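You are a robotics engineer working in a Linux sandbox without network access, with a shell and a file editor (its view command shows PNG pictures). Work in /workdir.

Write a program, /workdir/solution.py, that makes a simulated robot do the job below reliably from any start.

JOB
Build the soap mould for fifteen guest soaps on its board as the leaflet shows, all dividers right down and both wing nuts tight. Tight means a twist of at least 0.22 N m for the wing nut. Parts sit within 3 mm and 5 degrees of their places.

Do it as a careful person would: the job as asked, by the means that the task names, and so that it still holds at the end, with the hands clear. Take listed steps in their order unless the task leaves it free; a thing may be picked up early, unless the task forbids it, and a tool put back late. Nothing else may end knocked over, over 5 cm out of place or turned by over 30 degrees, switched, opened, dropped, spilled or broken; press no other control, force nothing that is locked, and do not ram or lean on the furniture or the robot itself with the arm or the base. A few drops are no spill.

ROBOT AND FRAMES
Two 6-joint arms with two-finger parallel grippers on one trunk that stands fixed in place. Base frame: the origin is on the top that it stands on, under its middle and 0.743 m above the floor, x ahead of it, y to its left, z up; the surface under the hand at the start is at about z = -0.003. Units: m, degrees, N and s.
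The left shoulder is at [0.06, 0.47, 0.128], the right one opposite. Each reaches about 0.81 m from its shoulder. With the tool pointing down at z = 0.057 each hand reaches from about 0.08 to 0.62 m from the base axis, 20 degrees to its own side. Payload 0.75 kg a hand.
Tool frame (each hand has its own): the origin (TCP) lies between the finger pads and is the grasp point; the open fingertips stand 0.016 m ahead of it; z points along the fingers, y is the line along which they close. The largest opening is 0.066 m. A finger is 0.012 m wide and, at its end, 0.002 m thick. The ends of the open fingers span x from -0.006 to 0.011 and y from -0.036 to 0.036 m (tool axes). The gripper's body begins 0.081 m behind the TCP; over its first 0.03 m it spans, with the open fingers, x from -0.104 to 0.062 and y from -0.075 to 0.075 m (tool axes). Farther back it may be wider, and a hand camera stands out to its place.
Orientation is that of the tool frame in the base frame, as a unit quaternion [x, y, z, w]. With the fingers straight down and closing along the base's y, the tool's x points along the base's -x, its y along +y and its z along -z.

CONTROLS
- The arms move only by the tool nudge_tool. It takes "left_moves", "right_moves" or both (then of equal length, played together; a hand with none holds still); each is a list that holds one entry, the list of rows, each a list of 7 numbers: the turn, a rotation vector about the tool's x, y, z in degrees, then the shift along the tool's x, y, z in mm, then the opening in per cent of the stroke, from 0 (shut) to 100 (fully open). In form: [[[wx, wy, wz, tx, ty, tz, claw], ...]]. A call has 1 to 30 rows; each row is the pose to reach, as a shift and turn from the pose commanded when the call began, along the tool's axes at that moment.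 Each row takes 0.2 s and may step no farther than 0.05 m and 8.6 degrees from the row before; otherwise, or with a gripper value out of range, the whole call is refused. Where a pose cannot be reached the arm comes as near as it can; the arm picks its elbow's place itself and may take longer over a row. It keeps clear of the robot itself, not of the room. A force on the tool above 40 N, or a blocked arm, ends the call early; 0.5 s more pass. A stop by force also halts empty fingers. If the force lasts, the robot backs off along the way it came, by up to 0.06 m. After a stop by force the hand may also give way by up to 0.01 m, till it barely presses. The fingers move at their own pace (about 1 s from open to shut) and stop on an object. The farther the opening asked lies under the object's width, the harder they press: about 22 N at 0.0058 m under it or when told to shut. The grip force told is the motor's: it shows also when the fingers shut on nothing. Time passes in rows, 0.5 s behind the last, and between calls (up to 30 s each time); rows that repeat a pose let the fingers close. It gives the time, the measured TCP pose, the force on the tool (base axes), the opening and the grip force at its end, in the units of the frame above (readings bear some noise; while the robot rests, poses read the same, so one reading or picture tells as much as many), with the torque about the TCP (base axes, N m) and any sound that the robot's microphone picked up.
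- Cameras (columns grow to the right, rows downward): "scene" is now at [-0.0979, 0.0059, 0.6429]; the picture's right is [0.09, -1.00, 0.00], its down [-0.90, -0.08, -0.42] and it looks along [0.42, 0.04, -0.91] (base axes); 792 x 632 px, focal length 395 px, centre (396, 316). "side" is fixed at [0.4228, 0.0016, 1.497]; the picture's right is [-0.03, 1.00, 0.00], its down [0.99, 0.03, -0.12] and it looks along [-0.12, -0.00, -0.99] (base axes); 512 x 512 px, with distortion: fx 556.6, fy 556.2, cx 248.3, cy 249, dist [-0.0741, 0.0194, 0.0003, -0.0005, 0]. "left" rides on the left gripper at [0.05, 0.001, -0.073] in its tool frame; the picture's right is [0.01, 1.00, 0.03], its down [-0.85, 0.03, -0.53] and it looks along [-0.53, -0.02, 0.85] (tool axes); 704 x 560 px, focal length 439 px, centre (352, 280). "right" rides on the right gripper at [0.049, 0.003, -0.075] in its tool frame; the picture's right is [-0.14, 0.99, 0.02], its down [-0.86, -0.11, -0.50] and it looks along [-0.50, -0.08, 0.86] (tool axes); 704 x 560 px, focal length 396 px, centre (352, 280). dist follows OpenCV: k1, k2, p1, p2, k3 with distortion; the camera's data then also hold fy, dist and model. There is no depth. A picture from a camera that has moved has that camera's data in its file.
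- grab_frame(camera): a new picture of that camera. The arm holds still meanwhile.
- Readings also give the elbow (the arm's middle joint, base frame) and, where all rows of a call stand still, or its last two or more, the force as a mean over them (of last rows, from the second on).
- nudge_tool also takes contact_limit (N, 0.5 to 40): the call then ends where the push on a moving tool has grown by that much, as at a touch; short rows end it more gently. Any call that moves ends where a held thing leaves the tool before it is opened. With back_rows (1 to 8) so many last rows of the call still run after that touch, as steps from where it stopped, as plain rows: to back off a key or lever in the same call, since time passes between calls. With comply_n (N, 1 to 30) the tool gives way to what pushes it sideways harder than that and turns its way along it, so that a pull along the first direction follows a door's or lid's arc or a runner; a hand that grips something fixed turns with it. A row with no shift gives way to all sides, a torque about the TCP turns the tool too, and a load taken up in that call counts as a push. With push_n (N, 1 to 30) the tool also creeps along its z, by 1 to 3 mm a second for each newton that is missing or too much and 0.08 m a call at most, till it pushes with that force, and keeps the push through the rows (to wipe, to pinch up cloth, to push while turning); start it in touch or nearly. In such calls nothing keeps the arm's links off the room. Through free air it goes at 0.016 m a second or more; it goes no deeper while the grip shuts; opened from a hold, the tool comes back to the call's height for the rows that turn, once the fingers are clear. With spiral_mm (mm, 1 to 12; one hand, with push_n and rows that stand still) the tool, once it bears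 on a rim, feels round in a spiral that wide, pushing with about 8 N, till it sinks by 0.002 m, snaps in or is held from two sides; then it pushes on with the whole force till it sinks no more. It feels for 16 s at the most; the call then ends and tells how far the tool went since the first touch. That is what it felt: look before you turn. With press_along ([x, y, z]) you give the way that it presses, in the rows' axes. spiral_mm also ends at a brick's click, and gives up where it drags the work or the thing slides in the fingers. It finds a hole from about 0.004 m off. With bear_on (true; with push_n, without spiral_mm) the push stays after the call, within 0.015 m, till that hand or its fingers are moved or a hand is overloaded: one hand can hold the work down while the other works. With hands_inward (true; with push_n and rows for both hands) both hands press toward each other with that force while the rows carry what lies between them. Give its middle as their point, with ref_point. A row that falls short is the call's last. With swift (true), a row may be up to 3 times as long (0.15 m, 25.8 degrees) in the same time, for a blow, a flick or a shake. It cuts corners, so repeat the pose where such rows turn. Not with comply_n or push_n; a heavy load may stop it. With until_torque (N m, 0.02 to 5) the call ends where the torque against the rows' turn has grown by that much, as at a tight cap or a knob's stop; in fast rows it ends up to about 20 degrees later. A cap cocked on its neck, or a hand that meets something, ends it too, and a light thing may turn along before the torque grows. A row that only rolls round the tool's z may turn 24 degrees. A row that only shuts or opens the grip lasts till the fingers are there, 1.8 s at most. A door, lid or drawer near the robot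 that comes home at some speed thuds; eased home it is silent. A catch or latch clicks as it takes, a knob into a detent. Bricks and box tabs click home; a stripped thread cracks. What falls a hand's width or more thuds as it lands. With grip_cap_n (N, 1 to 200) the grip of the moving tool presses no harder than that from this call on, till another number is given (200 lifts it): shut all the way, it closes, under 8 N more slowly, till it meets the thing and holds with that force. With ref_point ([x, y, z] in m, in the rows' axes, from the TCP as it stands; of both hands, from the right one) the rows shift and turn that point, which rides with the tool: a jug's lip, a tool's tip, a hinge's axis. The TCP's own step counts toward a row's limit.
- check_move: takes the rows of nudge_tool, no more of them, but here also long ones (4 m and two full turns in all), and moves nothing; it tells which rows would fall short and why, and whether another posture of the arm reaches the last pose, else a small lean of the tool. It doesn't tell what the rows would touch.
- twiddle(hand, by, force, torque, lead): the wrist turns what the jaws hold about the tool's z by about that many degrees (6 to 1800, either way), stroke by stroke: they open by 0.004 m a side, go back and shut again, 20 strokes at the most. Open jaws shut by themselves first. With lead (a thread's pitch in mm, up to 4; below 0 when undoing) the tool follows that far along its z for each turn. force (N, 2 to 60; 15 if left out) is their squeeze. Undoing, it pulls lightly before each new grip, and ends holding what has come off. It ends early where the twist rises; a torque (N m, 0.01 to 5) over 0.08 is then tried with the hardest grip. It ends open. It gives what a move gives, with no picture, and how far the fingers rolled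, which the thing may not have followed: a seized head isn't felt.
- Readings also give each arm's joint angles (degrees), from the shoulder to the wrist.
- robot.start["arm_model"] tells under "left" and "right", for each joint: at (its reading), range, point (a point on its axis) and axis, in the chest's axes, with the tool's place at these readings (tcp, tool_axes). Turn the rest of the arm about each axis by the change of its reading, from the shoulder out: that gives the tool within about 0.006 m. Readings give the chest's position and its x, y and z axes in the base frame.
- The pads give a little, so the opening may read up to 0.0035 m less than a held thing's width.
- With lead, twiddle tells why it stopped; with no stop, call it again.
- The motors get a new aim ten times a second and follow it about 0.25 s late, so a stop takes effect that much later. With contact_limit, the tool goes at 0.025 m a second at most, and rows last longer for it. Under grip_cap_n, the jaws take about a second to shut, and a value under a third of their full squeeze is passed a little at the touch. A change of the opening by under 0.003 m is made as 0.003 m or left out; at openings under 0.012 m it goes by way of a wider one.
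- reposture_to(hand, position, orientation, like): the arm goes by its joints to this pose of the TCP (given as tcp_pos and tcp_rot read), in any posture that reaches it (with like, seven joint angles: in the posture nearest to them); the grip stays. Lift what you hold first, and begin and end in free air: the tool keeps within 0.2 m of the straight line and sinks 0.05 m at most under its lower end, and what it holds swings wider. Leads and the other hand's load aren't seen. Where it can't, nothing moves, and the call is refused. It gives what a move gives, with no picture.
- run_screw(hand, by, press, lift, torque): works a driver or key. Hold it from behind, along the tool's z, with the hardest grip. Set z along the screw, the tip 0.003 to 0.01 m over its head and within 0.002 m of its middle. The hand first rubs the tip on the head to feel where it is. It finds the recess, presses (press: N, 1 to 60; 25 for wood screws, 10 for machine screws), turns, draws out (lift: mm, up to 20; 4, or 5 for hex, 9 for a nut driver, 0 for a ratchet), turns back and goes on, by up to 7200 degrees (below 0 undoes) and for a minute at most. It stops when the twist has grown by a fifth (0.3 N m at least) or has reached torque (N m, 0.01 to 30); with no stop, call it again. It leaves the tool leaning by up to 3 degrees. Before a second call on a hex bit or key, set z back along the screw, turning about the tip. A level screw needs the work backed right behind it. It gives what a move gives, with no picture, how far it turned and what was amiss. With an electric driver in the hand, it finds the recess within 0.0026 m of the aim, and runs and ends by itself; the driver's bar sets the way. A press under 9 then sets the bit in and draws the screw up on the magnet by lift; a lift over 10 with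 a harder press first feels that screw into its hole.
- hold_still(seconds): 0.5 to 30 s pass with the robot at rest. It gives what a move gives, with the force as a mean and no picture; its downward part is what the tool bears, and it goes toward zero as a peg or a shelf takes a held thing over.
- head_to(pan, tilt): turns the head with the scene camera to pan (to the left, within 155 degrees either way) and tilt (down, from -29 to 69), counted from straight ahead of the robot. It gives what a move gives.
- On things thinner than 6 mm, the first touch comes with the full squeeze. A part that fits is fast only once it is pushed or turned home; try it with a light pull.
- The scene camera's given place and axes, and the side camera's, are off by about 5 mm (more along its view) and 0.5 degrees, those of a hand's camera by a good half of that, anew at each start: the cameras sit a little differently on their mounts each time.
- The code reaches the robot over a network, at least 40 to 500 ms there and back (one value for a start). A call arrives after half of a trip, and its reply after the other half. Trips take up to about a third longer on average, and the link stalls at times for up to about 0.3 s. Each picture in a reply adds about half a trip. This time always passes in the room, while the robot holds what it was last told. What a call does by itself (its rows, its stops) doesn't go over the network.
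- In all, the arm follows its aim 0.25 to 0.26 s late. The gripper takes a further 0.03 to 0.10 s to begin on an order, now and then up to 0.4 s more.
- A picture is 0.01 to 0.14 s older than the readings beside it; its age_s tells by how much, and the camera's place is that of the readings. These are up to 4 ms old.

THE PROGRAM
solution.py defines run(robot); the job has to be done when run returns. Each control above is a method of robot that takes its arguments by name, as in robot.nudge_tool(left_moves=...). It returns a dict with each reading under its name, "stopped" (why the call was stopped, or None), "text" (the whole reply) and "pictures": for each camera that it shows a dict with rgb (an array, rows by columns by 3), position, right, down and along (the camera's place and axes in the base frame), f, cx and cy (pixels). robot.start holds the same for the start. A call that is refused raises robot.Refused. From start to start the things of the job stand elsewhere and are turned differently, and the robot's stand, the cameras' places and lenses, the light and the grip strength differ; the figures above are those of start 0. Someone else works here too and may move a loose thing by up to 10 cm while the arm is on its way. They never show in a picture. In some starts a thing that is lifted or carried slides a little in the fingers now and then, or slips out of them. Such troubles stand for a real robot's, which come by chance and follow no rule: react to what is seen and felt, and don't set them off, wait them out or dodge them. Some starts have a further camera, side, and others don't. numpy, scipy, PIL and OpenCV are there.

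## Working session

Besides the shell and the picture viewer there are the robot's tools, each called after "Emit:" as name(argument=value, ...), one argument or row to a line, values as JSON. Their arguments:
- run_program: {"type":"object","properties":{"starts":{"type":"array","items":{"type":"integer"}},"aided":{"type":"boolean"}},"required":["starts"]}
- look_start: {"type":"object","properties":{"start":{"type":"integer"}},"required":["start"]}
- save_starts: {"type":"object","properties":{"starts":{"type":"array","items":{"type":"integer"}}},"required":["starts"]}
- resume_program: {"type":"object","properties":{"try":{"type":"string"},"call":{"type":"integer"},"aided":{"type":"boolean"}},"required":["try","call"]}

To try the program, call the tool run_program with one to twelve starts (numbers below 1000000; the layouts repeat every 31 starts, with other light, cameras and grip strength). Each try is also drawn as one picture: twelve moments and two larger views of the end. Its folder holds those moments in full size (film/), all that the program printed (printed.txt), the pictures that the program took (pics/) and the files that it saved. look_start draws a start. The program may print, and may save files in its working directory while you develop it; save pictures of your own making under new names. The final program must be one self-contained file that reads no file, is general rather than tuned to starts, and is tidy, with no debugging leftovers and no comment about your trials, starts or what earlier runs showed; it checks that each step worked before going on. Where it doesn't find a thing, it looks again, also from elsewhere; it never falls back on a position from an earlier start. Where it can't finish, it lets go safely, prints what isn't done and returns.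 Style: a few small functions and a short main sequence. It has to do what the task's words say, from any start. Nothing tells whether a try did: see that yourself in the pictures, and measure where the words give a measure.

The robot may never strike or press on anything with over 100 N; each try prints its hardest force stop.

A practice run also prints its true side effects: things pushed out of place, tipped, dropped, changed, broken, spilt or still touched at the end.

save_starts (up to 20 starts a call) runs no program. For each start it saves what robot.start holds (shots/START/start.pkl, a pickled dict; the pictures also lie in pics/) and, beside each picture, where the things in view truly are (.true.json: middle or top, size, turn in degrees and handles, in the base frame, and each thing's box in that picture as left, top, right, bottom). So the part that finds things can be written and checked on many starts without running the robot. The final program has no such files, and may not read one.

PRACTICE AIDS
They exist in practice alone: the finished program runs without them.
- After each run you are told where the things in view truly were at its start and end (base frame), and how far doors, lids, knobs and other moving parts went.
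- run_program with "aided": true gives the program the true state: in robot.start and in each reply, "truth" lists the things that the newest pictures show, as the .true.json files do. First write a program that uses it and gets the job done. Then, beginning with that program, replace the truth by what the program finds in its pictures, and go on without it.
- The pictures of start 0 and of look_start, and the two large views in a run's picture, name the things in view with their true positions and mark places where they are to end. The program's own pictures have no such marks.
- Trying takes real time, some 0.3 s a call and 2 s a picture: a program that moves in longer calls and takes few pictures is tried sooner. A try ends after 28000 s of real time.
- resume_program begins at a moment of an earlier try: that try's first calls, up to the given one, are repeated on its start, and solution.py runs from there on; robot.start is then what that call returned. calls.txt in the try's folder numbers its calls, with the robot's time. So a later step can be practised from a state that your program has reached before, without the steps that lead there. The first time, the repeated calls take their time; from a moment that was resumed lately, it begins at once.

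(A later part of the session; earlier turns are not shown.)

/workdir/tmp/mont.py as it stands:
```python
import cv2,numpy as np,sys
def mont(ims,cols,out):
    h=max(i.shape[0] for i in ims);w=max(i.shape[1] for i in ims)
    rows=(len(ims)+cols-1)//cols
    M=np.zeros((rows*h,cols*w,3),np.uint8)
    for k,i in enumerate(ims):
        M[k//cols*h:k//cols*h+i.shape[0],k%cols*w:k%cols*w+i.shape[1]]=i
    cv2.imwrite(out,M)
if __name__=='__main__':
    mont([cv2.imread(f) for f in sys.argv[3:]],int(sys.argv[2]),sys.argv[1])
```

```bash
cd /workdir && cat src/c_parts.py src/d_fit.py
```

```text
CROSSINGS, LANES, STUDS, STUD_TOP, BOARD_HEIGHT = (-64.5, -21.5, 21.5, 64.5), (-19.5, 19.5), (-127, 127), 73, 17
BOARD = Shape([(PLANK, box(-154.3, 154.3, -87.3, 87.3, -16.2, -.5)), (MAT, box(-106, 106, -57, 57, -.02, 0))]
              + [(STEEL, rod(x, y, 3, 0, 21)) for x in (-70, 70) for y in (-67, 67)]
              + [(STEEL, rod(x, 0, 3, 0, STUD_TOP)) for x in STUDS]
              + [(UNSEEN, box(s * 154, s * 178, -13, 13, -17, -2)) for s in (-1, 1)])
LONG_WALL = Shape([(WOOD, box(-142, 142, -9, 4, 0, 45))]
                  + [(WOOD, box(a, b, 4, 9, 0, 45)) for a, b in lands(142, (-112, 112), 13)]
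                  + [(HOLE, rod(x, -1, 3.5, 45, 45.02, 14)) for x in (-70, 70)])
END_WALL = Shape([(WOOD, box(-61.5, 61.5, -6, 2, 0, 45))]
                 + [(WOOD, box(a, b, 2, 6, 0, 45)) for a, b in lands(61.5, LANES, 4)])
LONG_DIVIDER = Shape([(PLATE, box(-109.5, 109.5, -1.5, 1.5, 0, 25.5))]
                     + [(PLATE, box(a, b, -1.5, 1.5, 25.5, 52)) for a, b in lands(109.5, CROSSINGS, 4)])
SHORT_DIVIDER = Shape([(PLATE, box(-56.5, 56.5, -1.5, 1.5, 26.5, 52))]
                      + [(PLATE, box(a, b, -1.5, 1.5, 0, 26.5)) for a, b in lands(56.5, LANES, 4)])
BAR = Shape([(DARK_WOOD, box(-86, 86, -12, 12, 9, 21)), (HOLE, rod(0, 0, 3.8, 21, 21.02, 14))]
            + [(DARK_WOOD, box(s * 77, s * 86, -12, 12, 0, 9)) for s in (-1, 1)])
WING = [(6, 1), (14, 6.6), (18, 13), (17.3, 19), (14.2, 20.7), (9.5, 19.4), (6, 10.5)]
NUT = Shape([(STEEL, rod(0, 0, 6.5, 0, 10.3, 14))] + [(STEEL, slab(np.multiply(WING, (s, 1)), 1.2)) for s in (-1, 1)])
RACK_BLOCK, RACK_FLOOR = (PLANK, box(-50, 50, -109, 109, 0, 18)), 4
RACK_SLOTS = list(zip([LONG_DIVIDER] * 2 + [SHORT_DIVIDER] * 4, range(90, -91, -36)))
RACK = Shape([RACK_BLOCK])
FULL_RACK = Shape([(STEEL, RACK_BLOCK[1])] + [(PLATE, box(-.5, .5, -.5, .5, 0, 1) * shape.size / MM + [0, y, RACK_FLOOR])
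                                              for shape, y in RACK_SLOTS])
LEAFLET = Shape([(PLATE, np.r_[box(-210, 210, 0, 1, 1, 1), box(-210, 210, 191, 192, 264, 264)][::2])])
FOOT_PLATE = Shape([(UNSEEN, box(-200, 108, -112, 112, -5, 0))])
PEDESTAL = Shape([(UNSEEN, rod(0, 0, 75, 0, 85)), (UNSEEN, rod(0, 0, 58, 85, 150))])
MAST = Shape([(UNSEEN, rod(0, 0, 55, 0, 40)), (UNSEEN, np.r_[rod(0, 0, 35, 0, 0), rod(-60, 0, 35, 400, 400)][::2])])
FINGER = Shape([(BLACK, np.r_[box(-1.2, 8.9, 0, 1.6, 17.2, 17.2), box(-19.6, 19, 5, 24.3, -34, -34)][::2]),
                (UNSEEN, np.r_[box(-19.6, 19, 4, 20, -33, -33)[::2], box(-28, 28, 0, 23, -58, -80)])])
HAND = Shape([(UNSEEN, box(-24, 22, -75, 75, -106, -80)), (UNSEEN, box(22, 62, -13, 13, -100, -80)),
              (UNSEEN, box(-106, 20, -24, 24, -150, -97)), (UNSEEN, rod(0, 0, 44, -228, -135, 8))])
LINK = Shape([(UNSEEN, rod(0, 0, 38, 0, 300, 6))])


# ---------------------------------------------------------------- fitting models to pictures

def sample(image, pixels):
    """The picture's values at an array of pixel positions."""
    flat = pixels.reshape(-1, 2).astype(np.float32)
    padded = np.resize(flat, (len(flat) // 1000 + 1, 1000, 2))
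    values = cv2.remap(image, padded, None, cv2.INTER_LINEAR, borderMode=cv2.BORDER_REPLICATE)
    return values.reshape(-1, *image.shape[2:])[:len(flat)].reshape(pixels.shape[:-1] + image.shape[2:])


def tones(rgb):
    """Log brightness, red over blue, green over both."""
    return np.log(rgb + 8.) @ np.float32([[1 / 3, 1, -.5], [1 / 3, 0, 1], [1 / 3, -1, -.5]])


def camera_pose(picture):
    axes = np.c_[picture['right'], picture['down'], picture['along']]
    return pose(picture['position'], Rotation.from_matrix(axes).as_matrix())


class View:
    """A picture with the pose of its camera."""

    def __init__(self, picture, T):
        self.T, self.f = T, picture['f']
        self.centre = np.array([picture['cx'], picture['cy']]) - .5
        self.rgb = cv2.GaussianBlur(np.asarray(picture['rgb'], np.float32), (0, 0), .7)

    def project(self, points):
        local = (points - self.T[:3, 3]) @ self.T[:3, :3]
        return local[..., :2] / np.maximum(local[..., 2:], MM) * self.f + self.centre, local[..., 2]

    def pixel(self, point):
        """The width of a pixel at this point."""
        return max(.05, self.project(point)[1]) / self.f

    def rays(self, pixels):
        return np.c_[(pixels - self.centre) / self.f, np.ones(len(pixels))] @ self.T[:3, :3].T

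    def shows(self, pixels):
        return ((pixels > 3) & (pixels < 2 * self.centre - 3)).all(-1)


class Edges:
    """The points of the bodies' edges that a view should show, with the contrast to expect."""

    def __init__(self, view, bodies, others):
        owner = np.concatenate([np.full(len(b.shape.points), k) for k, b in enumerate(bodies)])
        points = np.vstack([apply(b.T, b.shape.points) for b in bodies])
        ways = np.vstack([b.shape.ways @ b.T[:3, :3].T for b in bodies])
        pixels, far = view.project(points)
        along = view.project(points + ways * 1e-5)[0] - pixels
        seen = view.shows(pixels) & (far > .02) & (norm(along, axis=1) * far / view.f > .25e-5)
        owner, points, pixels, far, along = (a[seen] for a in (owner, points, pixels, far, unit(along)))
        across = along @ [[0, 1], [-1, 0]]
        probes = pixels + np.array([-2.2, -.03, .03, 2.2])[:, None, None] * across
        depth, colour, normal = (a.reshape(4, len(points), *a.shape[1:])
                                 for a in trace(view, [*bodies, *others], probes.reshape(-1, 2)))
        colour[..., 0] -= .45 * (1 - np.clip(normal[..., 2], 0, 1))
        alike = (abs(np.diff(np.nan_to_num(colour[..., 1], nan=5), axis=0)) < .01) \
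            & ((normal[1:] * normal[:-1]).sum(2) > .75) & ~(abs(np.diff(colour[..., 0], axis=0)) > .3)
        keep = (abs(depth[1:3].min(0) - far) < .6 * MM) & ~(colour[..., 0] < -5).any(0) \
            & (~alike[1] | (abs(depth[1] - depth[2]) > 5 * MM))
        self.view = view
        self.owner, self.points, self.pixels, self.far = owner[keep], points[keep], pixels[keep], far[keep]
        self.across, self.along, self.contrast = across[keep], along[keep], (colour[2] - colour[1])[keep]
        self.plain = (abs(np.nan_to_num(self.contrast, nan=1)) > [.35, .25, .1]).any(1)
        self.worth = np.where(alike[0] & alike[2], 1, .2)[keep] * np.where(self.plain, 1, .3)

    def search(self, reach):
        """Finds the picture's edges of fitting contrast within reach pixels of each point."""
        steps = np.arange(-reach - 1.5, reach + 1.6, .5)
        line = self.pixels[:, None] + steps[:, None] * self.across[:, None]
        rgb = sum(sample(self.view.rgb, line + k * self.along[:, None]) for k in (-1.2, 0, 1.2)) / 3
        slope = norm(rgb[:, 2:] - rgb[:, :-2], axis=2)
        change = tones(rgb[:, 4:]) - tones(rgb[:, :-4])
        want = np.nan_to_num(self.contrast)[:, None]
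        coloured = abs(want[..., 1]) > .4
        right = np.where(coloured, change[..., 1] * np.sign(want[..., 1]) > .15 * abs(change[..., 0]),
                         (abs(want[..., 0]) < .4) | (change[..., 0] * want[..., 0] > 0))
        before, here, after = slope[:, :-2], slope[:, 1:-1], slope[:, 2:]
        size = norm(change * [1, .7, 1], axis=2) ** 2
        self.strength = size / (size + .1 ** 2) * (right & (here > before) & (here >= after))
        self.offset = steps[2:-2] + .25 * np.clip((before - after) / np.minimum(before - 2 * here + after, -1e-6), -1, 1)

    def match(self, moved, width):
        """The edge nearest to each moved point, and how far it is believed."""
        belief = self.strength / (1 + ((self.offset - moved[:, None]) / width) ** 2) ** 2
        rows, best = np.arange(len(belief)), belief.argmax(1)
        return self.offset[rows, best], belief[rows, best]

    def slopes(self, bodies, groups):
        """How many pixels each point moves across its edge when a group moves by its spread."""
        view = self.view
        lean = -((self.pixels - view.centre) * self.across).sum(1) / view.f
        push = np.c_[self.across, lean] @ view.T[:3, :3].T * (view.f / self.far)[:, None]
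        columns = []
        for group in groups:
            sign = np.array([b in group.members for b in bodies], float)[self.owner] - (view in group.members)
            R, lever = group.T[:3, :3], self.points - group.T[:3, 3]
            columns.append(np.c_[push @ R, np.cross(lever, push) @ R] * sign[:, None] * group.spread)
        return np.hstack(columns)


class Group:
    """Bodies and views that a fit may move as one, about the frame T."""

    def __init__(self, members, T, spread):
        self.members, self.T, self.spread = members, T, spread

    def move(self, step):
        change = self.T @ motion(step * self.spread) @ inv(self.T)
        for member in (self, *self.members):
            member.T = change @ member.T


def fit(views, bodies, groups, others=(), reaches=(8, 3)):
    """Moves the groups until the bodies' edges lie on the pictures' edges; others only hide things.

    Gives for each body the share of its plain edge points that found an edge, and their number.
    """
    total = np.zeros(6 * len(groups))
    for reach in reaches:
        sets = [Edges(view, bodies, others) for view in views]
        slopes = [edges.slopes(bodies, groups) for edges in sets]
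        J, worth = np.vstack(slopes), np.concatenate([edges.worth for edges in sets])
        for edges in sets:
            edges.search(reach)
        step = np.zeros_like(total)
        for width in np.geomspace(reach, max(.7, reach / 8), 10):
            found, belief = np.hstack([edges.match(s @ step, width) for edges, s in zip(sets, slopes)])
            weighted = J.T * (belief * worth / max(.7, width / 2) ** 2)
            step = np.linalg.solve(weighted @ J + np.eye(len(step)), weighted @ found - total)
        total += step
        for group, part in zip(groups, step.reshape(-1, 6)):
            group.move(part)
    belief = np.concatenate([edges.match(s @ step, 1.5)[1] for edges, s in zip(sets, slopes)])
    owner = np.concatenate([edges.owner for edges in sets])
    count = np.bincount(owner, worth, len(bodies))
    return np.bincount(owner, worth * (belief > .2), len(bodies)) / np.maximum(count, 1), count
```

```bash
cd /workdir && cat src/e_kin.py src/f_arm.py
```

```text
# ---------------------------------------------------------------- the arms

UPPER_ARM, FOREARM, HAND_LENGTH, ELBOW_SET = np.hypot(.3, .06), .3, .1998, np.arctan(.2)
LOWEST, HIGHEST = np.array([-165, -95, 26, -130, 10, -171]) * DEG, np.array([165, 66, 172, 130, 123, 171]) * DEG


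def about(axis, angles):
    return Rotation.from_rotvec(np.asarray(angles)[..., None] * np.eye(3)[axis]).as_matrix()


def forward(shoulder, joints):
    """The tool's pose at these joint angles."""
    swing, lift, elbow, twist, bend, roll = np.moveaxis(joints, -1, 0)
    plane = about(2, swing)
    forearm = plane @ about(1, lift + elbow)
    T = np.zeros(swing.shape + (4, 4)) + np.eye(4)
    T[..., :3, :3] = forearm @ about(2, twist) @ about(1, bend) @ about(2, roll)
    T[..., :3, 3] = (shoulder + UPPER_ARM * (plane @ about(1, lift + ELBOW_SET))[..., 2]
                     + FOREARM * forearm[..., 2] + HAND_LENGTH * T[..., :3, 2])
    return T


def inverse(shoulder, T):
    """The joint angles for a pose; out of reach, the elbow comes out straight."""
    x, y, z = np.moveaxis(T[..., :3, 3] - HAND_LENGTH * T[..., :3, 2] - shoulder, -1, 0)
    fold = np.arccos(np.clip((x * x + y * y + z * z - UPPER_ARM ** 2 - FOREARM ** 2) / (2 * UPPER_ARM * FOREARM), -1, 1))
    swing, elbow = np.arctan2(y, x), fold + ELBOW_SET
    lift = (np.arctan2(np.hypot(x, y), z) - ELBOW_SET
            - np.arctan2(FOREARM * np.sin(fold), UPPER_ARM + FOREARM * np.cos(fold)))
    W = np.swapaxes(about(2, swing) @ about(1, lift + elbow), -1, -2) @ T[..., :3, :3]
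    return np.stack([swing, lift, elbow, np.arctan2(W[..., 1, 2], W[..., 0, 2]),
                     np.arccos(np.clip(W[..., 2, 2], -1, 1)), np.arctan2(W[..., 2, 1], -W[..., 2, 0])], -1)


def wrist_radius(joints):
    lift, elbow = joints[..., 1], joints[..., 2]
    return UPPER_ARM * np.sin(lift + ELBOW_SET) + FOREARM * np.sin(lift + elbow)


def strain(joints):
    """How awkward a posture is; infinite beyond the joints' ranges or with the wrist above the shoulder."""
    margin = np.minimum(joints - LOWEST, HIGHEST - joints) / (np.array([30, 10, 25, 70, 25, 20]) * DEG)
    margin = np.concatenate([margin, (wrist_radius(joints)[..., None] - .1) / .08], axis=-1)
    return np.where(margin.min(-1) > 0, (np.maximum(0, 1 - margin) ** 2).sum(-1), np.inf)


OPEN, MIRROR = 66, np.diag([1., -1, 1, 1])
HOME, SAG = np.array([0, -20, 95, 0, 105, 0]) * DEG, np.array([0, -1.35, -.4, 0, 0, 0]) * DEG


def fingers(T, opening):
    return [Body(FINGER, T @ side @ shift(y=opening / 2)) for side in (np.eye(4), MIRROR)]


class Arm:
    """One arm. Its poses and joint angles are true ones: the readings plus what the cameras found amiss."""

    def __init__(self, cell, side):
        self.cell, self.side = cell, side
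        self.told_shoulder = self.shoulder = np.array([.06, .47 if side == 'left' else -.47, .128])
        self.usual_offsets = self.offsets = np.zeros(6)
        self.mount = inv(self.told_pose) @ camera_pose(cell.reading['pictures'][side])
        self.sent, self.sure = None, False  # the joint angles last commanded, and whether they are known exactly
        self.lead = SAG  # what the command needs against gravity
        self.band = np.array([.2, 1.15, .6, .2, .2, .2]) * DEG  # and what against friction
        self.claw, self.load, self.grip = OPEN, None, None

    def read(self, name):
        return self.cell.reading[f'{self.side}_{name}']

    @property
    def told_pose(self):
        return pose(self.read('tcp_pos'), Rotation.from_quat(self.read('tcp_rot')).as_matrix())

    @property
    def told_joints(self):
        return inverse(self.told_shoulder, self.told_pose)

    @property
    def joints(self):
        return self.told_joints + self.offsets

    @property
    def T(self):
        return forward(self.shoulder, self.joints)

    @property
    def opening(self):
        return self.read('opening') / MM

    @property
    def other(self):
        return next(arm for arm in self.cell.arms if arm is not self)

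    def solve(self, T):
        return inverse(self.shoulder, T)

    def bodies(self, joints=None, opening=None):
        """Two fingers, the hand and the forearm."""
        joints = self.joints if joints is None else joints
        T = forward(self.shoulder, joints)
        forearm = forward(self.shoulder, joints * [1, 1, 1, 0, 0, 0]) @ pose((0, 0, -FOREARM - HAND_LENGTH))
        return fingers(T, self.opening if opening is None else opening) + [Body(HAND, T), Body(LINK, forearm)]

    def room(self, joints):
        """How far the arm and its load would be from everything else."""
        moving = self.bodies(joints)
        if self.load:
            moving.append(Body(self.load.shape, forward(self.shoulder, joints) @ self.grip))
        return self.cell.room(moving, self.other.bodies(), self.load)

    def send(self, commands, claws, **options):
        """Plays commanded joint angles, putting in rows where a step is too long."""
        rows, stopped = [], None
        for before, after, claw in zip([self.sent, *commands], commands, claws):
            poses = forward(self.told_shoulder, np.linspace(before, after, 5))
            step = 4 * max(max(norm(g[:3]) / .04, norm(g[3:]) / (7.5 * DEG)) for g in map(gap, poses, poses[1:]))
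            rows += [(joints, claw) for joints in np.linspace(before, after, int(step) + 2)[1:]]
        while rows and not stopped:
            (joints, claws), rows = zip(*rows[:30]), rows[30:]
            steps = inv(forward(self.told_shoulder, self.sent)) @ forward(self.told_shoulder, np.array(joints))
            moves = np.c_[rotvec(steps) / DEG, steps[:, :3, 3] / MM, np.clip(np.array(claws) / OPEN, 0, 1) * 100]
            stopped = self.cell.call('nudge_tool', **{f'{self.side}_moves': [moves.tolist()]}, **options)
            self.sent, self.claw = joints[-1], claws[-1]
        if stopped:
            self.lose_track()
        return stopped

    def lose_track(self):
        self.sent, self.lead, self.sure = self.told_joints + SAG, SAG, False

    def drive(self, path, claw=None, touching=False):
        """Goes through these joint angles, with the command ahead by what friction and gravity take."""
        before = self.told_joints
        path = np.array(path) - self.offsets
        ways = np.sign(np.diff([before, *path], axis=0).round(5))
        commands = [self.sent]
        for start, end, way in zip([before, *path], path, ways):
            lead = self.lead + way * self.band
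            commands += [start + lead] * int(abs(start + lead - commands[-1]).max() > .5 * DEG) + [end + lead]
        commands = commands[1:] + commands[-1:] * 2
        stopped = self.send(commands, [self.claw if claw is None else claw] * len(commands))
        if stopped:
            raise Trouble(f'the {self.side} arm was stopped: {stopped}')
        if not touching:
            ahead = self.sent - self.told_joints
            if abs(ahead - SAG).max() > 5 * DEG:
                self.lose_track()
                raise Trouble(f'the {self.side} arm fell short')
            moved = (abs(self.told_joints - before) > .12 * DEG) & (ways[-1] != 0)
            self.lead = np.where(moved, ahead - ways[-1] * self.band, np.clip(self.lead, ahead - self.band, ahead + self.band))

    def line(self, goal, step=.02, **options):
        """Takes the tool straight to a pose."""
        start = self.T
        count = int(norm(gap(start, goal) * [1, 1, 1, .15, .15, .15]) / step) + 1
        self.drive([self.solve(blend(start, goal, (k + 1) / count)) for k in range(count)], **options)

    def route(self, goal):
        """Joint angles on a free way to the goal: direct, in an arch, or by way of the rest posture."""
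        start, routes = self.joints, []
        for first, last in ((0, 0), (8, 8), (0, 20), (20, 0), (20, 20), (35, 35)):
            routes.append([start, start - [0, first * DEG, 0, 0, 0, 0], goal - [0, last * DEG, 0, 0, 0, 0], goal])
        routes += [[*r[:2], np.r_[start[0], HOME[1:5], start[5]], np.r_[goal[0], HOME[1:5], goal[5]], *r[2:]] for r in routes]
        wanted, best = min(20 * MM, self.room(start) - 2 * MM, self.room(goal) - 2 * MM), (-1, None)
        for stations in routes:
            if wrist_radius(np.array(stations)).min() < .06:
                continue
            path = np.vstack([np.linspace(a, b, int(np.ceil(norm((b - a) * [1, 1, 1, .5, .5, .4]) / (3.5 * DEG))) + 1)[1:]
                              for a, b in zip(stations, stations[1:])] + [goal])[:-1]
            room = min(map(self.room, path), default=AMPLE)
            best = max(best, (room, path), key=lambda pair: pair[0])
            if room >= wanted:
                break
        if best[0] < min(wanted - 3 * MM, 4 * MM):
            raise Trouble(f'the {self.side} arm has no free way')
        return best[1]

    def travel(self, goal, claw=None):
        path = self.route(goal)
        self.drive(path if len(path) else [goal], claw)

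    def park(self):
        """Goes to the rest posture; if the command is in doubt, it is set anew there."""
        self.offsets = self.usual_offsets
        if self.sent is not None and abs(self.joints - HOME).max() > 8 * DEG:
            self.travel(HOME)
        if not self.sure:
            T, signs = forward(self.told_shoulder, HOME), [-1, 1, 1, -1, 1, -1] if self.side == 'left' else 1
            self.cell.call('reposture_to', hand=self.side, position=T[:3, 3].tolist(),
                           orientation=Rotation.from_matrix(T[:3, :3]).as_quat().tolist(),
                           like=np.insert(HOME * signs / DEG, 2, 0).tolist())
            self.sent, self.sure = HOME, True

    def set_claw(self, claw):
        self.send([self.sent] * 5, [claw] * 5)

    def view(self):
        return View(self.cell.picture(self.side), self.T @ self.mount)

    def seen_at(self, view):
        """Takes over the pose that a fit has found for this hand's camera."""
        self.offsets = self.solve(view.T @ inv(self.mount)) - self.told_joints


class Cell:
    """The robot, and what it knows of the things on the table."""

    def __init__(self, robot):
        self.robot, self.reading = robot, robot.start
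        self.arms = [Arm(self, side) for side in ('left', 'right')]
        self.table, self.board = 0, None
        self.mould, self.loose, self.fixtures = [], [], []
        self.ghosts = []  # what looked like a part from afar, but was none

    def call(self, control, **arguments):
        self.reading = getattr(self.robot, control)(**arguments)
        for arm in self.arms:
            if arm.load:
                arm.load.T = arm.T @ arm.grip
        return self.reading['stopped']

    def picture(self, camera):
        return self.robot.grab_frame(camera=camera)['pictures'][camera]

    def overview(self, pan=0):
        self.call('head_to', pan=pan, tilt=64)
        picture = self.picture('scene')
        return View(picture, camera_pose(picture))

    def things(self, *apart):
        return [body for body in self.mould + self.loose + self.fixtures if body not in apart]

    def hands(self):
        return [body for arm in self.arms for body in arm.bodies()]

    def room(self, bodies, extra=(), apart=None):
        """How far these bodies are from the table and the things, apart from one."""
        return min(min(body.points[:, 2].min() for body in bodies) - self.table,
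                   clearance(bodies, [*self.things(apart), *extra]))
```

```bash
cd /workdir && cat src/g_look.py dev/foot.py dev/eng.py
```

```text
# ---------------------------------------------------------------- looking

WORK_MIDDLE, WORK_RADIUS = np.array([.25, 0, 0]), .68
STOCK = {LONG_WALL: 2, BAR: 2, END_WALL: 2, LONG_DIVIDER: 2, SHORT_DIVIDER: 4, NUT: 2}


def viewpoints(arm, target, distances, elevations, rolls=(0, 180)):
    """Postures that show the target above the fingertips, each with its azimuth, elevation, roll and distance."""
    choices = np.array(list(product(range(0, 360, 15), elevations, rolls, distances)), float)
    azimuth, elevation, roll = choices.T[:3] * DEG
    sight = about(2, azimuth) @ about(1, np.pi / 2 + elevation) @ about(2, roll)
    T = np.tile(np.eye(4), (len(choices), 1, 1))
    T[:, :3, :3] = sight @ about(1, 17 * DEG)
    T[:, :3, 3] = target - sight[..., 2] * choices[:, 3:] - T[:, :3, :3] @ arm.mount[:3, 3]
    joints = arm.solve(T)
    reached = np.isfinite(strain(joints))
    return joints[reached], choices[reached]


def find_fixtures(cell, view):
    """Finds the board, which gives the table's height, then the leaflet and the rack with its dividers."""
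    poses, _ = Clues(view, []).guesses(BOARD, shift(z=BOARD_HEIGHT), WORK_MIDDLE, .4)
    if not len(poses):
        return False
    board = Body(BOARD, poses[0] @ turn(z=0 if poses[0, 1, 0] > 0 else 180))
    if fit([view], [board], [Group([board], board.T, spread(5, 5, 8, 0, 0, 2))], (), (6, 3, 2))[0][0] < .6:
        return False
    cell.board, cell.mould, cell.table = board, [board], board.T[2, 3] - BOARD_HEIGHT * MM
    upright = [pose((0, 0, cell.table))]
    cell.fixtures = [Body(MAST, upright[0])] + [Body(shape, pose([*arm.shoulder[:2], cell.table]))
                                                for shape in (FOOT_PLATE, PEDESTAL) for arm in cell.arms]
    leaflet, share = Clues(view, cell.things()).find(LEAFLET, upright, board.middle + [.35, 0, 0], .25)
    cell.fixtures += [leaflet] * bool(share > .3)
    rack, share = Clues(view, cell.things()).find(FULL_RACK, upright, WORK_MIDDLE, WORK_RADIUS, tries=12)
    if share < .45:
        return False
    cell.fixtures.append(Body(RACK, rack.T))
    cell.loose = [Body(shape, rack.T @ shift(0, y, RACK_FLOOR)) for shape, y in RACK_SLOTS]
    return True


def rests(cell, shape, fallen=False):
    """The ways in which a part stands on the table, or lies there once it has fallen."""
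    rolls = (90, 0) if shape is NUT else (0, 90, 180, 270) if fallen else (0,)
    if shape.size[1] < 5 * MM:
        rolls = (90,) * fallen
    return [pose((0, 0, cell.table - apply(turn(x=roll), shape.points)[:, 2].min()), turn(x=roll)) for roll in rolls]


def take_stock(cell, view, shapes, near=WORK_MIDDLE, radius=WORK_RADIUS, fallen=False):
    """Adds the parts that this view shows and that are not known yet."""
    for shape in shapes:
        while sum(body.shape is shape for body in cell.things()) < STOCK[shape]:
            clues = Clues(view, cell.things() + cell.hands() + cell.ghosts)
            body, share = clues.find(shape, rests(cell, shape, fallen), near, radius)
            if share < .75:
                break
            cell.loose.append(body)


def fit_mount(arm, views):
    """Finds how the camera sits on the hand from the outline of the fingers, which all its pictures share."""
    light = tones(np.max([view.rgb for view in views], axis=0))[..., 0]
    view, pair = copy(views[0]), fingers(np.eye(4), arm.opening)
    view.T = arm.mount
    dark = light < np.median(light[outline(view, pair)]) + .7
    group = Group([view], arm.mount, spread(2, 2, 3, .15, .15, .15))
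    view.rgb = cv2.GaussianBlur(np.float32(np.where(dark[..., None], [30] * 3, [150] * 3)), (0, 0), 1)
    fit([view], pair, [group], (), (30, 16, 8))
    view.rgb = np.mean([view.rgb for view in views], axis=0)
    fit([view], pair, [group], (), (4, 2))
    arm.mount = view.T


def fit_offsets(arm, views, readings):
    """Finds the errors of the joints' readings and of the shoulder's place that explain where the camera was."""
    def misses(errors):
        cameras = forward(arm.told_shoulder + errors[6:], np.array(readings) + errors[:6]) @ arm.mount
        gaps = [gap(T, view.T) / spread(1, 1, 1.5, .15, .15, .15) for T, view in zip(cameras, views)]
        return np.r_[np.ravel(gaps), errors[:6] / (3 * DEG), errors[6:] / (10 * MM)]
    errors = least_squares(misses, np.zeros(9), loss='soft_l1', f_scale=2).x
    arm.usual_offsets = arm.offsets = errors[:6]
    arm.shoulder = arm.told_shoulder + errors[6:]


def calibrate(arm):
    """Looks at the board from postures far apart to learn where the hand truly is."""
    board, views, readings = arm.cell.board, [], []
    postures, _ = viewpoints(arm, board.T[:3, 3], (.26, .32, .38), (40, 55, 70, 85), (0, 90, 180, 270))
    tips = forward(arm.shoulder, postures)[:, :3, 3]
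    postures = postures[(strain(postures) < .15) & (tips[:, 2] > .16) & (tips[:, 0] < board.T[0, 3] + .08) & (tips[:, 0] > .16)]
    novelty = 1 / (1 + norm(postures - np.median(postures, axis=0), axis=1)) + 99
    for _ in range(14):
        joints = postures[novelty.argmax()]
        novelty = np.minimum(novelty, norm((postures - joints) * [1, 1, 1, .5, 1, .3], axis=1))
        if arm.room(joints) < AMPLE:
            continue
        arm.travel(joints)
        view = arm.view()
        for T in Clues(view, []).guesses(BOARD, board.T, board.T[:3, 3], .09)[0][:1]:
            view.T = board.T @ turn(z=0 if T[1, 0] > 0 else 180) @ inv(T) @ view.T
        share, count = fit([view], [board], [Group([view], board.T, spread(10, 10, 20, 4, 4, 3))], arm.bodies()[:2], (28, 18, 10, 5, 2))
        if share[0] > .7 and count[0] > 150:
            views.append(view)
            readings.append(arm.told_joints)
            fit_offsets(arm, views, readings)
        if len(views) == 7:
            break
    if len(views) < 3:
        raise Trouble(f'the {arm.side} camera does not make out the board')
    fit_mount(arm, views)
    fit_offsets(arm, views, readings)


def settle(view, part, others):
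    """Fits a loose part to a close view. Gives the share of its edges that were found."""
    freedom = spread(2, 2, 1.5, 4, 4, 4) if part.shape is NUT else spread(3, 3, 2, .3, .3, 1.5)
    reach = max(4, round(3 * MM / view.pixel(part.middle)))
    share, count = fit([view], [part], [Group([part], pose(part.middle), freedom)], others, (reach, 4, 2))
    return share[0] * (count[0] > 15)


def nearby(part, flip):
    """Poses round about a part's own, with the part turned end for end by flip degrees."""
    level = pose(part.middle, about(2, np.arctan2(part.T[1, 0], part.T[0, 0])))
    shifts = np.array([shift(x, y) for x in np.arange(-32, 33, 2) for y in np.arange(-12, 13, 1.5)])
    turns = np.array([turn(z=k * 1.5 * MM / part.shape.radius / DEG) for k in range(-3, 4)])
    return (level @ shifts[:, None] @ turns @ inv(level) @ part.T @ turn(z=flip)).reshape(-1, 4, 4)


def relocate(arm, view, part):
    """Finds a loose part again close to where it was, and which way round it is. Tells whether it is there."""
    others, outcomes = arm.cell.things(part) + arm.bodies()[:2], []
    if part.shape is NUT:
        clues = Clues(view, arm.bodies()[:2])
        trials = [clues.find(NUT, [rest], part.middle, .02, tries=4)[0] for rest in rests(arm.cell, NUT)]
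    else:
        clues, blur = Clues(view, arm.bodies()[:2]), 1.5 * MM / view.pixel(part.middle)
        poses = [clues.rank(part.shape, nearby(part, flip), blur)[0][0] for flip in (0, 180)]
        trials = [Body(part.shape, T @ turn(z=flip)) for T in poses for flip in (0, 180)]
    outcomes = [(settle(view, trial, others), trial.T) for trial in trials if trial]
    settle.dbg = [[o[0] for o in outcomes]]
    share, T = max(outcomes, key=lambda outcome: outcome[0], default=(0, None))
    if share > .65:
        part.T = T
    return share > .65



# ---- dev
import pickle, time, traceback
np.set_printoptions(precision=2, suppress=True, linewidth=220)
NOTES = open('notes.txt', 'w', buffering=1)
def note(*a): print('[%d]' % LOG.n, *a, file=NOTES)
def sh(g): return np.r_[g[:3] / MM, g[3:] / DEG].round(2)
class Log:
    def __init__(s, robot):
        s.r = robot; s.start = robot.start; s.Refused = robot.Refused; s.log = []; s.n = 0; s.truth = robot.start.get('truth')
        s.add('start', {}, robot.start)
    def add(s, name, kw, r):
        d = dict(r); d['pictures'] = {k: {a: b for a, b in v.items() if a != 'rgb'} for k, v in r['pictures'].items()}
        s.log.append(dict(name=name, kw=kw, r=d))
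    def __getattr__(s, name):
        def f(**kw):
            r = getattr(s.r, name)(**kw); s.add(name, kw, r); s.n += 1
            if name == 'grab_frame': s.truth = r.get('truth'); s.log[-1]['state'] = state()
            if r.get('stopped'): note('STOPPED', r['stopped'])
            return r
        return f
SHAPES = {k: v for k, v in list(globals().items()) if isinstance(v, Shape)}
def name_of(b): return next(k for k, v in SHAPES.items() if v is b.shape)
def state():
    c = CELL
    d = dict(table=c.table, **{k: [(name_of(b), b.T.copy()) for b in getattr(c, k)] for k in ('mould', 'loose', 'fixtures')})
    d['arms'] = [{k: (c.loose.index(v) if v in c.loose else None) if k == 'load' else copy(v) for k, v in vars(a).items() if k != 'cell'} for a in c.arms]
    return d
_init = Cell.__init__
def init(self, robot):
    global CELL
    CELL = self; _init(self, robot)
Cell.__init__ = init
_drive = Arm.drive
def drive(self, path, *a, **k):
    b = self.told_joints
    _drive(self, path, *a, **k)
    LOG.log[-1]['drive'] = dict(side=self.side, before=b, path=np.array(path) - self.offsets, sent=self.sent, after=self.told_joints, band=self.band, lead=self.lead, k=k)
Arm.drive = drive
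_run = globals().get('run')
def run(robot):
    global LOG
    LOG = Log(robot); t = time.time()
    try: globals().get('main', _run)(LOG)
    except Exception: note(traceback.format_exc()); print(traceback.format_exc()[-400:])
    finally:
        LOG.log[-1]['end'] = state(); note('wall', round(time.time() - t), 'cpu', round(time.process_time()), 'clock', CELL.reading['clock'])
        pickle.dump(LOG.log, open('log.pkl', 'wb'))
import sys,glob,pickle,json,time,os
sys.path.insert(0,'/workdir/tmp')
from mont import mont
for f in sorted(glob.glob('/workdir/src/*.py')): exec(compile(open(f).read(),f,'exec'))
np.set_printoptions(precision=2,suppress=True,linewidth=200)
def load(run):
    log=pickle.load(open(run+'/log.pkl','rb'))
    files=[f for f in sorted(glob.glob(run+'/pics/*.png'),key=lambda f:int(f.split('/')[-1].split('_')[0])) if '/000_' not in f]
    V=[];last=log[0]['r'];i=0
    for n,e in enumerate(log[1:]):
        if 'clock' in e['r']: last=e['r']
        for c,p in e['r']['pictures'].items():
            v=dict(p);v['cam']=c;v['file']=files[i];i+=1;assert c in v['file']
            v['last']=last;v['n']=n+1
            v['rgb']=cv2.imread(v['file'])[...,::-1];v['truth']=e['r'].get('truth');V.append(v)
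    return log,V
def draw(view,bodies,others=(),crop=None,s=2,gam=1):
    e=Edges(view,bodies,others);e.search(3);_,b=e.match(np.zeros(len(e.points)),1.5)
    x0,y0,x1,y1=crop or (0,0,*view.rgb.shape[1::-1])
    im=cv2.resize((255*(view.rgb[y0:y1,x0:x1,::-1]/255)**gam).astype(np.uint8),None,fx=s,fy=s,interpolation=cv2.INTER_CUBIC)
    for p,k in zip(e.pixels,b):
        cv2.circle(im,tuple(np.round((((p-[x0,y0]+.5)*s-.5)*8)).astype(int).tolist()),8 if s>1.5 else 5,(0,255,0) if k>.2 else (0,0,255),-1,cv2.LINE_AA,3)
    return im
def sh(g): return np.r_[g[:3]/MM,g[3:]/DEG].round(2)
from scipy.spatial import cKDTree
def refine(make,par,items,reaches=(6,4,3,2,2),sig=1.,hide=None):
    """items: list of (view, [poses of the body], groups maker, others)"""
    names=list(par);p=np.array([par[k] for k in names],float);p0=p.copy()
    for reach in reaches:
        S=make(**dict(zip(names,p)));dS=[(make(**dict(zip(names,p+1e-4*e))).points-S.points)/1e-4 for e in np.eye(len(p))]
        tree=cKDTree(S.points);rows=[]
        groups=[]
        for it in items: groups+=[g for g in it[3] if g not in groups]
        sets=[];Js=[]
        for view,mine,rest,_,others in items:
            for b in mine: b.shape=S
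            e=Edges(view,mine+rest,others);e.search(reach)
            Jp=np.zeros((len(e.points),len(p)))
            for k,b in enumerate(mine):
                m=e.owner==k;idx=tree.query(apply(inv(b.T),e.points[m]))[1]
                for j,d in enumerate(dS): Jp[m,j]=((view.project(e.points[m]+1e-3*d[idx]@b.T[:3,:3].T)[0]-e.pixels[m])*e.across[m]).sum(1)/1e-3*sig
            sets.append(e);Js.append(np.c_[Jp,e.slopes(mine+rest,groups)])
        J=np.vstack(Js);worth=np.concatenate([e.worth for e in sets]);step=np.zeros(J.shape[1])
        tot=np.r_[(p-p0)/sig,np.concatenate([getattr(g,'tot',np.zeros(6)) for g in groups])]
        for width in np.geomspace(reach,.7,10):
            found,belief=np.hstack([e.match(s@step,width) for e,s in zip(sets,Js)])
            W=J.T*(belief*worth/max(.5,width/2)**2);H=W@J+np.eye(len(step));step=np.linalg.solve(H,W@found-tot)
        p+=step[:len(p)]*sig
        for g,s in zip(groups,step[len(p):].reshape(-1,6)): g.move(s);g.tot=getattr(g,'tot',0)+s
    sd=np.sqrt(np.diag(inv(H)))*sig
    print(' '.join('%s=%.2f(%.2f)'%t for t in zip(names,p,sd)),'res',np.median(abs(found-J@step)[belief>.2]).round(2),'share',(belief>.2).mean().round(2))
    return dict(zip(names,p))
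def tcp(r,s): return pose(r[s+'_tcp_pos'],Rotation.from_quat(r[s+'_tcp_rot']).as_matrix())
SH={'left':np.array([.06,.47,.128]),'right':np.array([.06,-.47,.128])}
def jr(r,s): return np.radians(r[s+'_joint angles'])[[0,1,3,4,5,6]]*([1]*6 if s=='right' else [-1,1,1,-1,1,-1])
def wire(view,bodies,gam=.6,col=(0,255,0)):
    im=(255*(view.rgb[...,::-1]/255)**gam).astype(np.uint8).copy()
    for b in bodies:
        p,f=view.project(apply(b.T,b.shape.points))
        for q in p[(f>.02)&view.shows(p)]: im[int(q[1]+.5),int(q[0]+.5)]=col
    return im
SP={'long wall':LONG_WALL,'end wall':END_WALL,'long divider':LONG_DIVIDER,'short divider':SHORT_DIVIDER,'clamp bar':BAR,'wing nut':NUT}
def scenes(start=False):
    for d in sorted(glob.glob('/workdir/runs/008*'))+['/workdir/runs/007_start0']:
        log=pickle.load(open(d+'/log.pkl','rb'));p=dict(log[4]['r']['pictures']['scene']);p['rgb']=cv2.imread(sorted(glob.glob(d+'/pics/*scene.png'))[-1])[...,::-1]
        yield d.split('start')[1],View(p,camera_pose(p)),log[4]['r']['truth'],log[6]['state']['mould'][0][1] if 'state' in log[6] else log[-1]['end']['mould'][0][1],[]
    if start:
        B=pickle.load(open('/workdir/tmp/boards2.pkl','rb'))
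        for i in (1,5,6,7,10,11,14,15,17,18,19,20,22,23,24,25,27,29):
            r=pickle.load(open(f'/workdir/shots/{i}/start.pkl','rb'));p=r['pictures']['scene']
            yield 's%d'%i,View(p,camera_pose(p)),json.load(open(f'/workdir/shots/{i}/pics/000_scene.true.json'))['things'],B[i],[]
SHAPES={k:v for k,v in list(globals().items()) if isinstance(v,Shape)}
def name_of(b): return next(k for k,v in SHAPES.items() if v is b.shape)
class Fake:
    def __init__(s,r): s.start=r
def getlog(d): return pickle.load(open(d+'/log.pkl','rb'))
def restore(log,n,key='state'):
    c=Cell(Fake(log[0]['r']));st=log[n][key]
    c.reading=next(e['r'] for e in log[n::-1] if 'left_tcp_pos' in e['r'])
    c.table=st['table']
    for k in('mould','loose','fixtures'): setattr(c,k,[Body(SHAPES[a],T) for a,T in st[k]])
    c.board=c.mould[0] if c.mould else None
    for a,d in zip(c.arms,st['arms']):
        vars(a).update(d);a.load=None if d['load'] is None else c.loose[d['load']]
    return c
def getpic(d,log,n):
    files=[f for f in sorted(glob.glob(d+'/pics/*.png'),key=lambda f:int(f.split('/')[-1].split('_')[0])) if '/000_' not in f]
    i=sum(len(e['r']['pictures']) for e in log[1:n]);(c,p),=log[n]['r']['pictures'].items();assert c in files[i]
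    return dict(p,rgb=cv2.imread(files[i])[...,::-1],cam=c)
```

```bash
cd /workdir && cat src/d_zfind.py dev/m1.py tmp/mont.py; ls runs; cat runs/008_start16/notes.txt | head -60
```

```text
# ---------------------------------------------------------------- finding things

def outline(view, bodies):
    """The pixels that these bodies cover."""
    mask = np.zeros(view.rgb.shape[:2], np.uint8)
    for body in bodies:
        for corners in body.shape.corners:
            spots, far = view.project(apply(body.T, corners))
            if far.min() > 2 * MM:
                cv2.fillConvexPoly(mask, cv2.convexHull(spots.round().astype(np.int32)), 1)
    return mask > 0


def spots_of(poses, points):
    """The points under each of many poses."""
    return np.einsum('kij,nj->kni', poses[:, :3, :3], points, optimize=True) + poses[:, None, :3, 3]


def grown(mask, pixels):
    return cv2.dilate(mask.astype(np.uint8), cv2.getStructuringElement(cv2.MORPH_ELLIPSE, (2 * pixels + 1,) * 2)) > 0


def table_top(bare):
    """The convex area that the larger patches of bare table span."""
    _, labels, facts, _ = cv2.connectedComponentsWithStats((~grown(~bare, 2)).astype(np.uint8))
    large = (labels > 0) & (facts[labels, 4] >= facts[1:, 4].max(initial=0) / 20)
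    top = np.zeros(bare.shape, np.uint8)
    if large.any():
        cv2.fillConvexPoly(top, cv2.convexHull(cv2.findNonZero(large.astype(np.uint8))), 1)
    return top > 0


def specks(mask, size):
    """The patches of a mask that are about as long as size, in pixels."""
    _, labels, facts, _ = cv2.connectedComponentsWithStats(grown(mask, max(1, round(size / 25))).astype(np.uint8))
    length = facts[:, 2:4].max(1)
    return (labels > 0) & ((length > size / 3) & (length < 1.7 * size) & (facts[:, 4] > size ** 2 / 14))[labels]


def unlike(shape, poses, count):
    """Of ranked poses, the first few that differ from each other, and as many again at other places."""
    ends = spots_of(poses, shape.middle + np.outer([-.5, .5], shape.size * [1, 0, 0]))
    scale, chosen = np.clip(shape.size / 10, 4 * MM, 15 * MM), []
    differing, elsewhere = np.ones((2, len(poses)), bool)
    for left in [differing] * count + [elsewhere] * count:
        for k in np.flatnonzero(left)[:1]:
            chosen.append(k)
            for order in [ends[k]] if shape is NUT else [ends[k], ends[k, ::-1]]:
                differing &= norm((ends - order) @ poses[k, :3, :3] / scale, axis=2).max(1) > 1
            elsewhere &= norm((ends - ends[k]).mean(1), axis=1) > .04
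    return chosen


class Clues:
    """Where a picture shows wood, something pale or anything but the table, and where it has edges."""

    def __init__(self, view, known):
        self.view, self.known = view, known
        tone = tones(view.rgb)
        lit = tone[..., 0] > np.percentile(tone[..., 0], 90) - 1.1
        table = np.median(tone[lit & (tone[..., 1] <= np.percentile(tone[lit, 1], 20))], axis=0)
        light, warm, _ = np.moveaxis(tone - table, -1, 0)
        black = (light < -.75) & (warm < .6)
        kinds = [warm > .5, (warm > .13) & (warm < .7), (warm > .13) | (light > .35)]
        bare = ~kinds[2] & ~black
        self.top = ~grown(~table_top(bare & lit), 3)
        covered = outline(view, known)
        hidden = black | (covered & ~kinds[0]) | outline(view, [body for body in known if body.shape.colours[0, 1] > .5])
        self.kinds = np.float32([np.where(hidden, .5, kind) for kind in kinds])
        dx, dy = (cv2.Sobel(tone, -1, *order, scale=.25) for order in ((1, 0), (0, 1)))
        steps = [((dy * np.cos(a) - dx * np.sin(a)) ** 2).sum(2) for a in np.arange(8) * np.pi / 8]
        whole = (dx ** 2 + dy ** 2).sum(2)
        self.edges = np.float32([(step / (whole + .07 ** 2)) ** 3 for step in steps])
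        self.odd, self.sharp = (mask & ~grown(covered, 3) for mask in (~bare, whole > .2 ** 2))

    def likely(self, shape, across):
        """Where the middle of a shape may show that is so many pixels across."""
        if shape is not NUT:
            return (self.kinds[2] > .6) & (self.top | (shape is LEAFLET))
        seeds = self.sharp if across > 45 else specks(self.odd, across)
        return grown(seeds, round(across / 7)) & self.top

    def rate(self, maps, shape, poses, count):
        """How well colours and edges bear out each pose, judged by so many of the shape's points."""
        usable = np.flatnonzero(~(shape.paints[:, 0] < -5))
        some = np.random.default_rng(0).permutation(usable)[:count]
        kind = np.select([shape.paints[some, 1] > .5, shape.paints[some, 2] < 0], [0, 1], 2)
        pixels = self.view.project(spots_of(poses, shape.points[some]))[0]
        along = self.view.project(spots_of(poses, shape.points[some] + MM * shape.ways[some]))[0] - pixels
        slant = np.round(np.arctan2(along[..., 1], along[..., 0]) * 8 / np.pi).astype(int) % 8
        shown = self.view.shows(pixels)
        u, v = np.moveaxis(np.where(shown[..., None], pixels + .5, 0).astype(int), -1, 0)
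        return np.where(shown, maps[kind, v, u] * (1 + maps[3 + slant, v, u]), .5).mean(1)

    def guesses(self, shape, rest, near, radius):
        """Poses of a shape that lies like rest, turned any way, within radius of near; the likeliest first."""
        pixel = self.view.pixel(near)
        step = max(1.5 * pixel, shape.radius / 40, MM)
        grid = np.mgrid[-radius:radius:step, -radius:radius:step].reshape(2, -1).T
        grid = grid[(norm(grid, axis=1) < radius) & (grid[:, 0] + near[0] > -.07)] + near[:2]
        grid = np.c_[grid, np.full(len(grid), apply(rest, shape.middle)[2])]
        spots = self.view.project(grid)[0]
        grid = grid[self.view.shows(spots) & (sample(np.float32(self.likely(shape, 2 * shape.radius / pixel)), spots) > .5)]
        grid = grid[trace(self.view, self.known, self.view.project(grid)[0])[0] > self.view.project(grid)[1]]
        turns = about(2, np.linspace(0, 2 * np.pi, 2 * int(2 * shape.radius / step), endpoint=False)) @ rest[:3, :3]
        poses = np.tile(np.eye(4, dtype=np.float32), (len(grid), len(turns), 1, 1))
        poses[..., :3, :3], poses[..., :3, 3] = turns, grid[:, None] - turns @ shape.middle
        return self.rank(shape, poses.reshape(-1, 4, 4), step / pixel)

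    def rank(self, shape, poses, blur):
        """The likeliest of poses that lie about blur pixels apart, and their scores."""
        slack = cv2.getStructuringElement(cv2.MORPH_ELLIPSE, (2 * round(.6 * blur) + 1,) * 2)
        maps = np.array([cv2.GaussianBlur(cv2.dilate(m, slack), (0, 0), .5 * blur) for m in (*self.kinds, *self.edges)])
        for count, kept in ((8, 50000), (40, 5000), (300, 5000)):
            scores = np.concatenate([self.rate(maps, shape, some, count) for some in np.array_split(poses, len(poses) // 20000 + 1)])
            poses = poses[np.argsort(-scores)[:kept]]
        return poses.astype(float), np.sort(scores)[::-1]

    def find(self, shape, rests, near, radius, tries=5):
        """The body of this shape that fits the picture best, and the share of its edges that were found."""
        found, reach = [(0, 0, None)], max(4, round(4 * MM / self.view.pixel(near)))
        for rest in rests:
            poses, scores = self.guesses(shape, rest, near, radius)
            for k in unlike(shape, poses, tries):
                body = Body(shape, poses[k])
                if clearance([body], [other for other in self.known if other.shape is not FOOT_PLATE]) > -6 * MM:
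                    group = Group([body], pose(body.middle), spread(3, 3, 2, 0, 0, .17 / shape.radius))
                    share, count = fit([self.view], [body], [group], self.known, (reach, 3, 2))
                    found.append((share[0] * scores[k] * (count[0] > 15), share[0], body))
        _, share, body = max(found, key=lambda entry: entry[0])
        return body, share


_fo = fit_offsets
def fit_offsets(arm, views, readings):
    _fo(arm, views, readings)
    G = np.array([sh(gap(forward(arm.shoulder, q + arm.offsets) @ arm.mount, v.T)) for v, q in zip(views, readings)])
    note(arm.side, len(views), 'off', arm.offsets / DEG, (arm.shoulder - arm.told_shoulder) / MM, 'rms', np.sqrt((G ** 2).mean(0)))
def main(robot):
    cell = Cell(robot)
    for arm in cell.arms: arm.park()
    find_board(cell); truth = robot.truth
    for arm in cell.arms:
        X = arm.mount
        calibrate(arm); measure_friction(arm); note('mount', sh(gap(X, arm.mount)), 'band', arm.band / DEG, 'lead', arm.lead / DEG, 'q', arm.joints / DEG)
        seen = set()
        for t in truth:
            c = np.array(t['centre'])
            if t['name'].split()[-1] not in ('wall', 'divider', 'bar', 'nut') or (c[1] > 0) != (arm.side == 'left'): continue
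            if 'divider' in t['name'] and t['name'] in seen: continue
            seen.add(t['name'])
            c = c + arm.shoulder - arm.told_shoulder
            d = .17 + max(t['size']) * .25
            Q, ch = viewpoints(arm, c, (d, d + .04), (55, 70, 85))
            yaw = t['yaw'] + (90 if 'bar' in t['name'] else 0)
            cost = strain(Q) + abs(np.cos((ch[:, 0] - yaw) * DEG)) * ('nut' not in t['name']) + (ch[:, 1] - 55) / 60 + ch[:, 3] * 10 + 9 * (forward(arm.shoulder, Q)[:, 0, 3] > max(.42, c[0]))
            for k in np.argsort(cost)[:30]:
                if arm.room(Q[k]) > .02:
                    arm.travel(Q[k]); arm.view(); robot.log[-1]['target'] = t; break
            else: note('no view', t)
        arm.park()
import cv2,numpy as np,sys
def mont(ims,cols,out):
    h=max(i.shape[0] for i in ims);w=max(i.shape[1] for i in ims)
    rows=(len(ims)+cols-1)//cols
    M=np.zeros((rows*h,cols*w,3),np.uint8)
    for k,i in enumerate(ims):
        M[k//cols*h:k//cols*h+i.shape[0],k%cols*w:k%cols*w+i.shape[1]]=i
    cv2.imwrite(out,M)
if __name__=='__main__':
    mont([cv2.imread(f) for f in sys.argv[3:]],int(sys.argv[2]),sys.argv[1])
003_start9
004_start9
005_start0
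006_start1
006_start25
006_start3
007_start0
007_start9
008_start12
008_start13
008_start16
008_start2
008_start21
008_start26
008_start28
008_start3
008_start30
008_start4
008_start8
008_start9
[6] left 1 off [-0.43  0.25 -0.68  0.32  1.02  2.68] [ 4.08 -2.15  4.04] rms [0.04 0.02 0.09 0.   0.   0.01]
[9] left 2 off [ 0.49  0.15 -0.65 -0.02  0.96  3.62] [-1.37 -4.8   3.49] rms [0.27 0.44 0.08 0.08 0.03 0.05]
[13] left 3 off [ 0.54  0.06 -0.79 -0.06  1.16  3.69] [-2.1  -5.26  2.24] rms [1.14 0.37 0.09 0.09 0.03 0.1 ]
[15] left 4 off [ 0.04  0.   -0.34  0.25  0.73  3.13] [-0.03 -4.64  3.97] rms [1.14 0.54 0.95 0.13 0.2  0.1 ]
[22] left 5 off [-0.05 -0.05 -0.25  0.32  0.67  3.  ] [ 0.22 -4.83  4.27] rms [1.12 0.74 0.84 0.15 0.16 0.1 ]
[25] left 6 off [-0.14 -0.11 -0.21  0.34  0.61  2.91] [ 0.98 -4.65  4.38] rms [1.09 0.7  0.9  0.16 0.14 0.09]
[27] left 7 off [-0.16 -0.03 -0.32  0.38  0.6   2.88] [ 0.53 -4.46  4.27] rms [1.19 0.86 0.72 0.17 0.17 0.08]
[27] left 7 off [-0.24  0.05 -0.21  0.45  0.45  2.92] [ 1.33 -4.7   3.26] rms [0.41 0.46 0.71 0.14 0.19 0.09]
[29] mount [ 1.62  1.59 -1.55 -0.09  0.36 -0.11] band [0.16 0.82 0.3  0.05 0.29 0.17] lead [ 0.06 -0.97 -0.62 -0.01  0.15  0.2 ] q [-74.51   5.54 103.84  11.75  34.84 156.68]
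[46] right 1 off [-1.7  -0.49  0.07  2.64  1.68  0.48] [ 1.81 -0.85  3.37] rms [0.02 0.01 0.07 0.   0.01 0.  ]
[49] right 2 off [-1.29  0.47 -0.19  2.68  1.08  0.97] [ 1.31 -8.05  4.76] rms [1.31 2.02 3.96 0.19 0.13 0.07]
[52] right 3 off [-0.84 -0.24  0.46  2.67  0.69  1.27] [  4.51 -10.52   5.13] rms [1.37 3.13 2.29 0.48 0.13 0.07]
[55] right 4 off [-0.96 -0.02  0.24  2.57  0.68  1.21] [ 2.5  -9.52  5.56] rms [1.97 2.59 2.19 0.44 0.18 0.15]
[58] right 5 off [-0.82 -0.26  0.34  2.47  0.6   1.41] [ 3.19 -9.26  5.28] rms [1.83 2.42 1.84 0.42 0.21 0.12]
[62] right 6 off [-0.74 -0.35  0.38  2.38  0.58  1.53] [ 3.38 -8.84  5.22] rms [1.77 2.33 1.6  0.4  0.23 0.12]
[64] right 7 off [-0.64 -0.3   0.31  2.34  0.65  1.61] [ 4.13 -8.83  5.48] rms [1.81 2.27 1.71 0.37 0.22 0.15]
[64] right 7 off [-0.78 -0.19  0.22  2.46  0.81  1.53] [ 4.16 -7.66  3.27] rms [0.27 0.54 0.51 0.12 0.13 0.09]
[66] mount [-2.23 -1.11 -3.06 -0.04  0.46 -0.04] band [0.19 0.66 0.29 0.15 0.43 0.37] lead [ 0.04 -0.84 -0.3   0.32 -0.16  0.03] q [ 18.12  -9.37 105.24  31.78  80.85 -90.92]
[76] wall 179 cpu 15 clock 245.7
```

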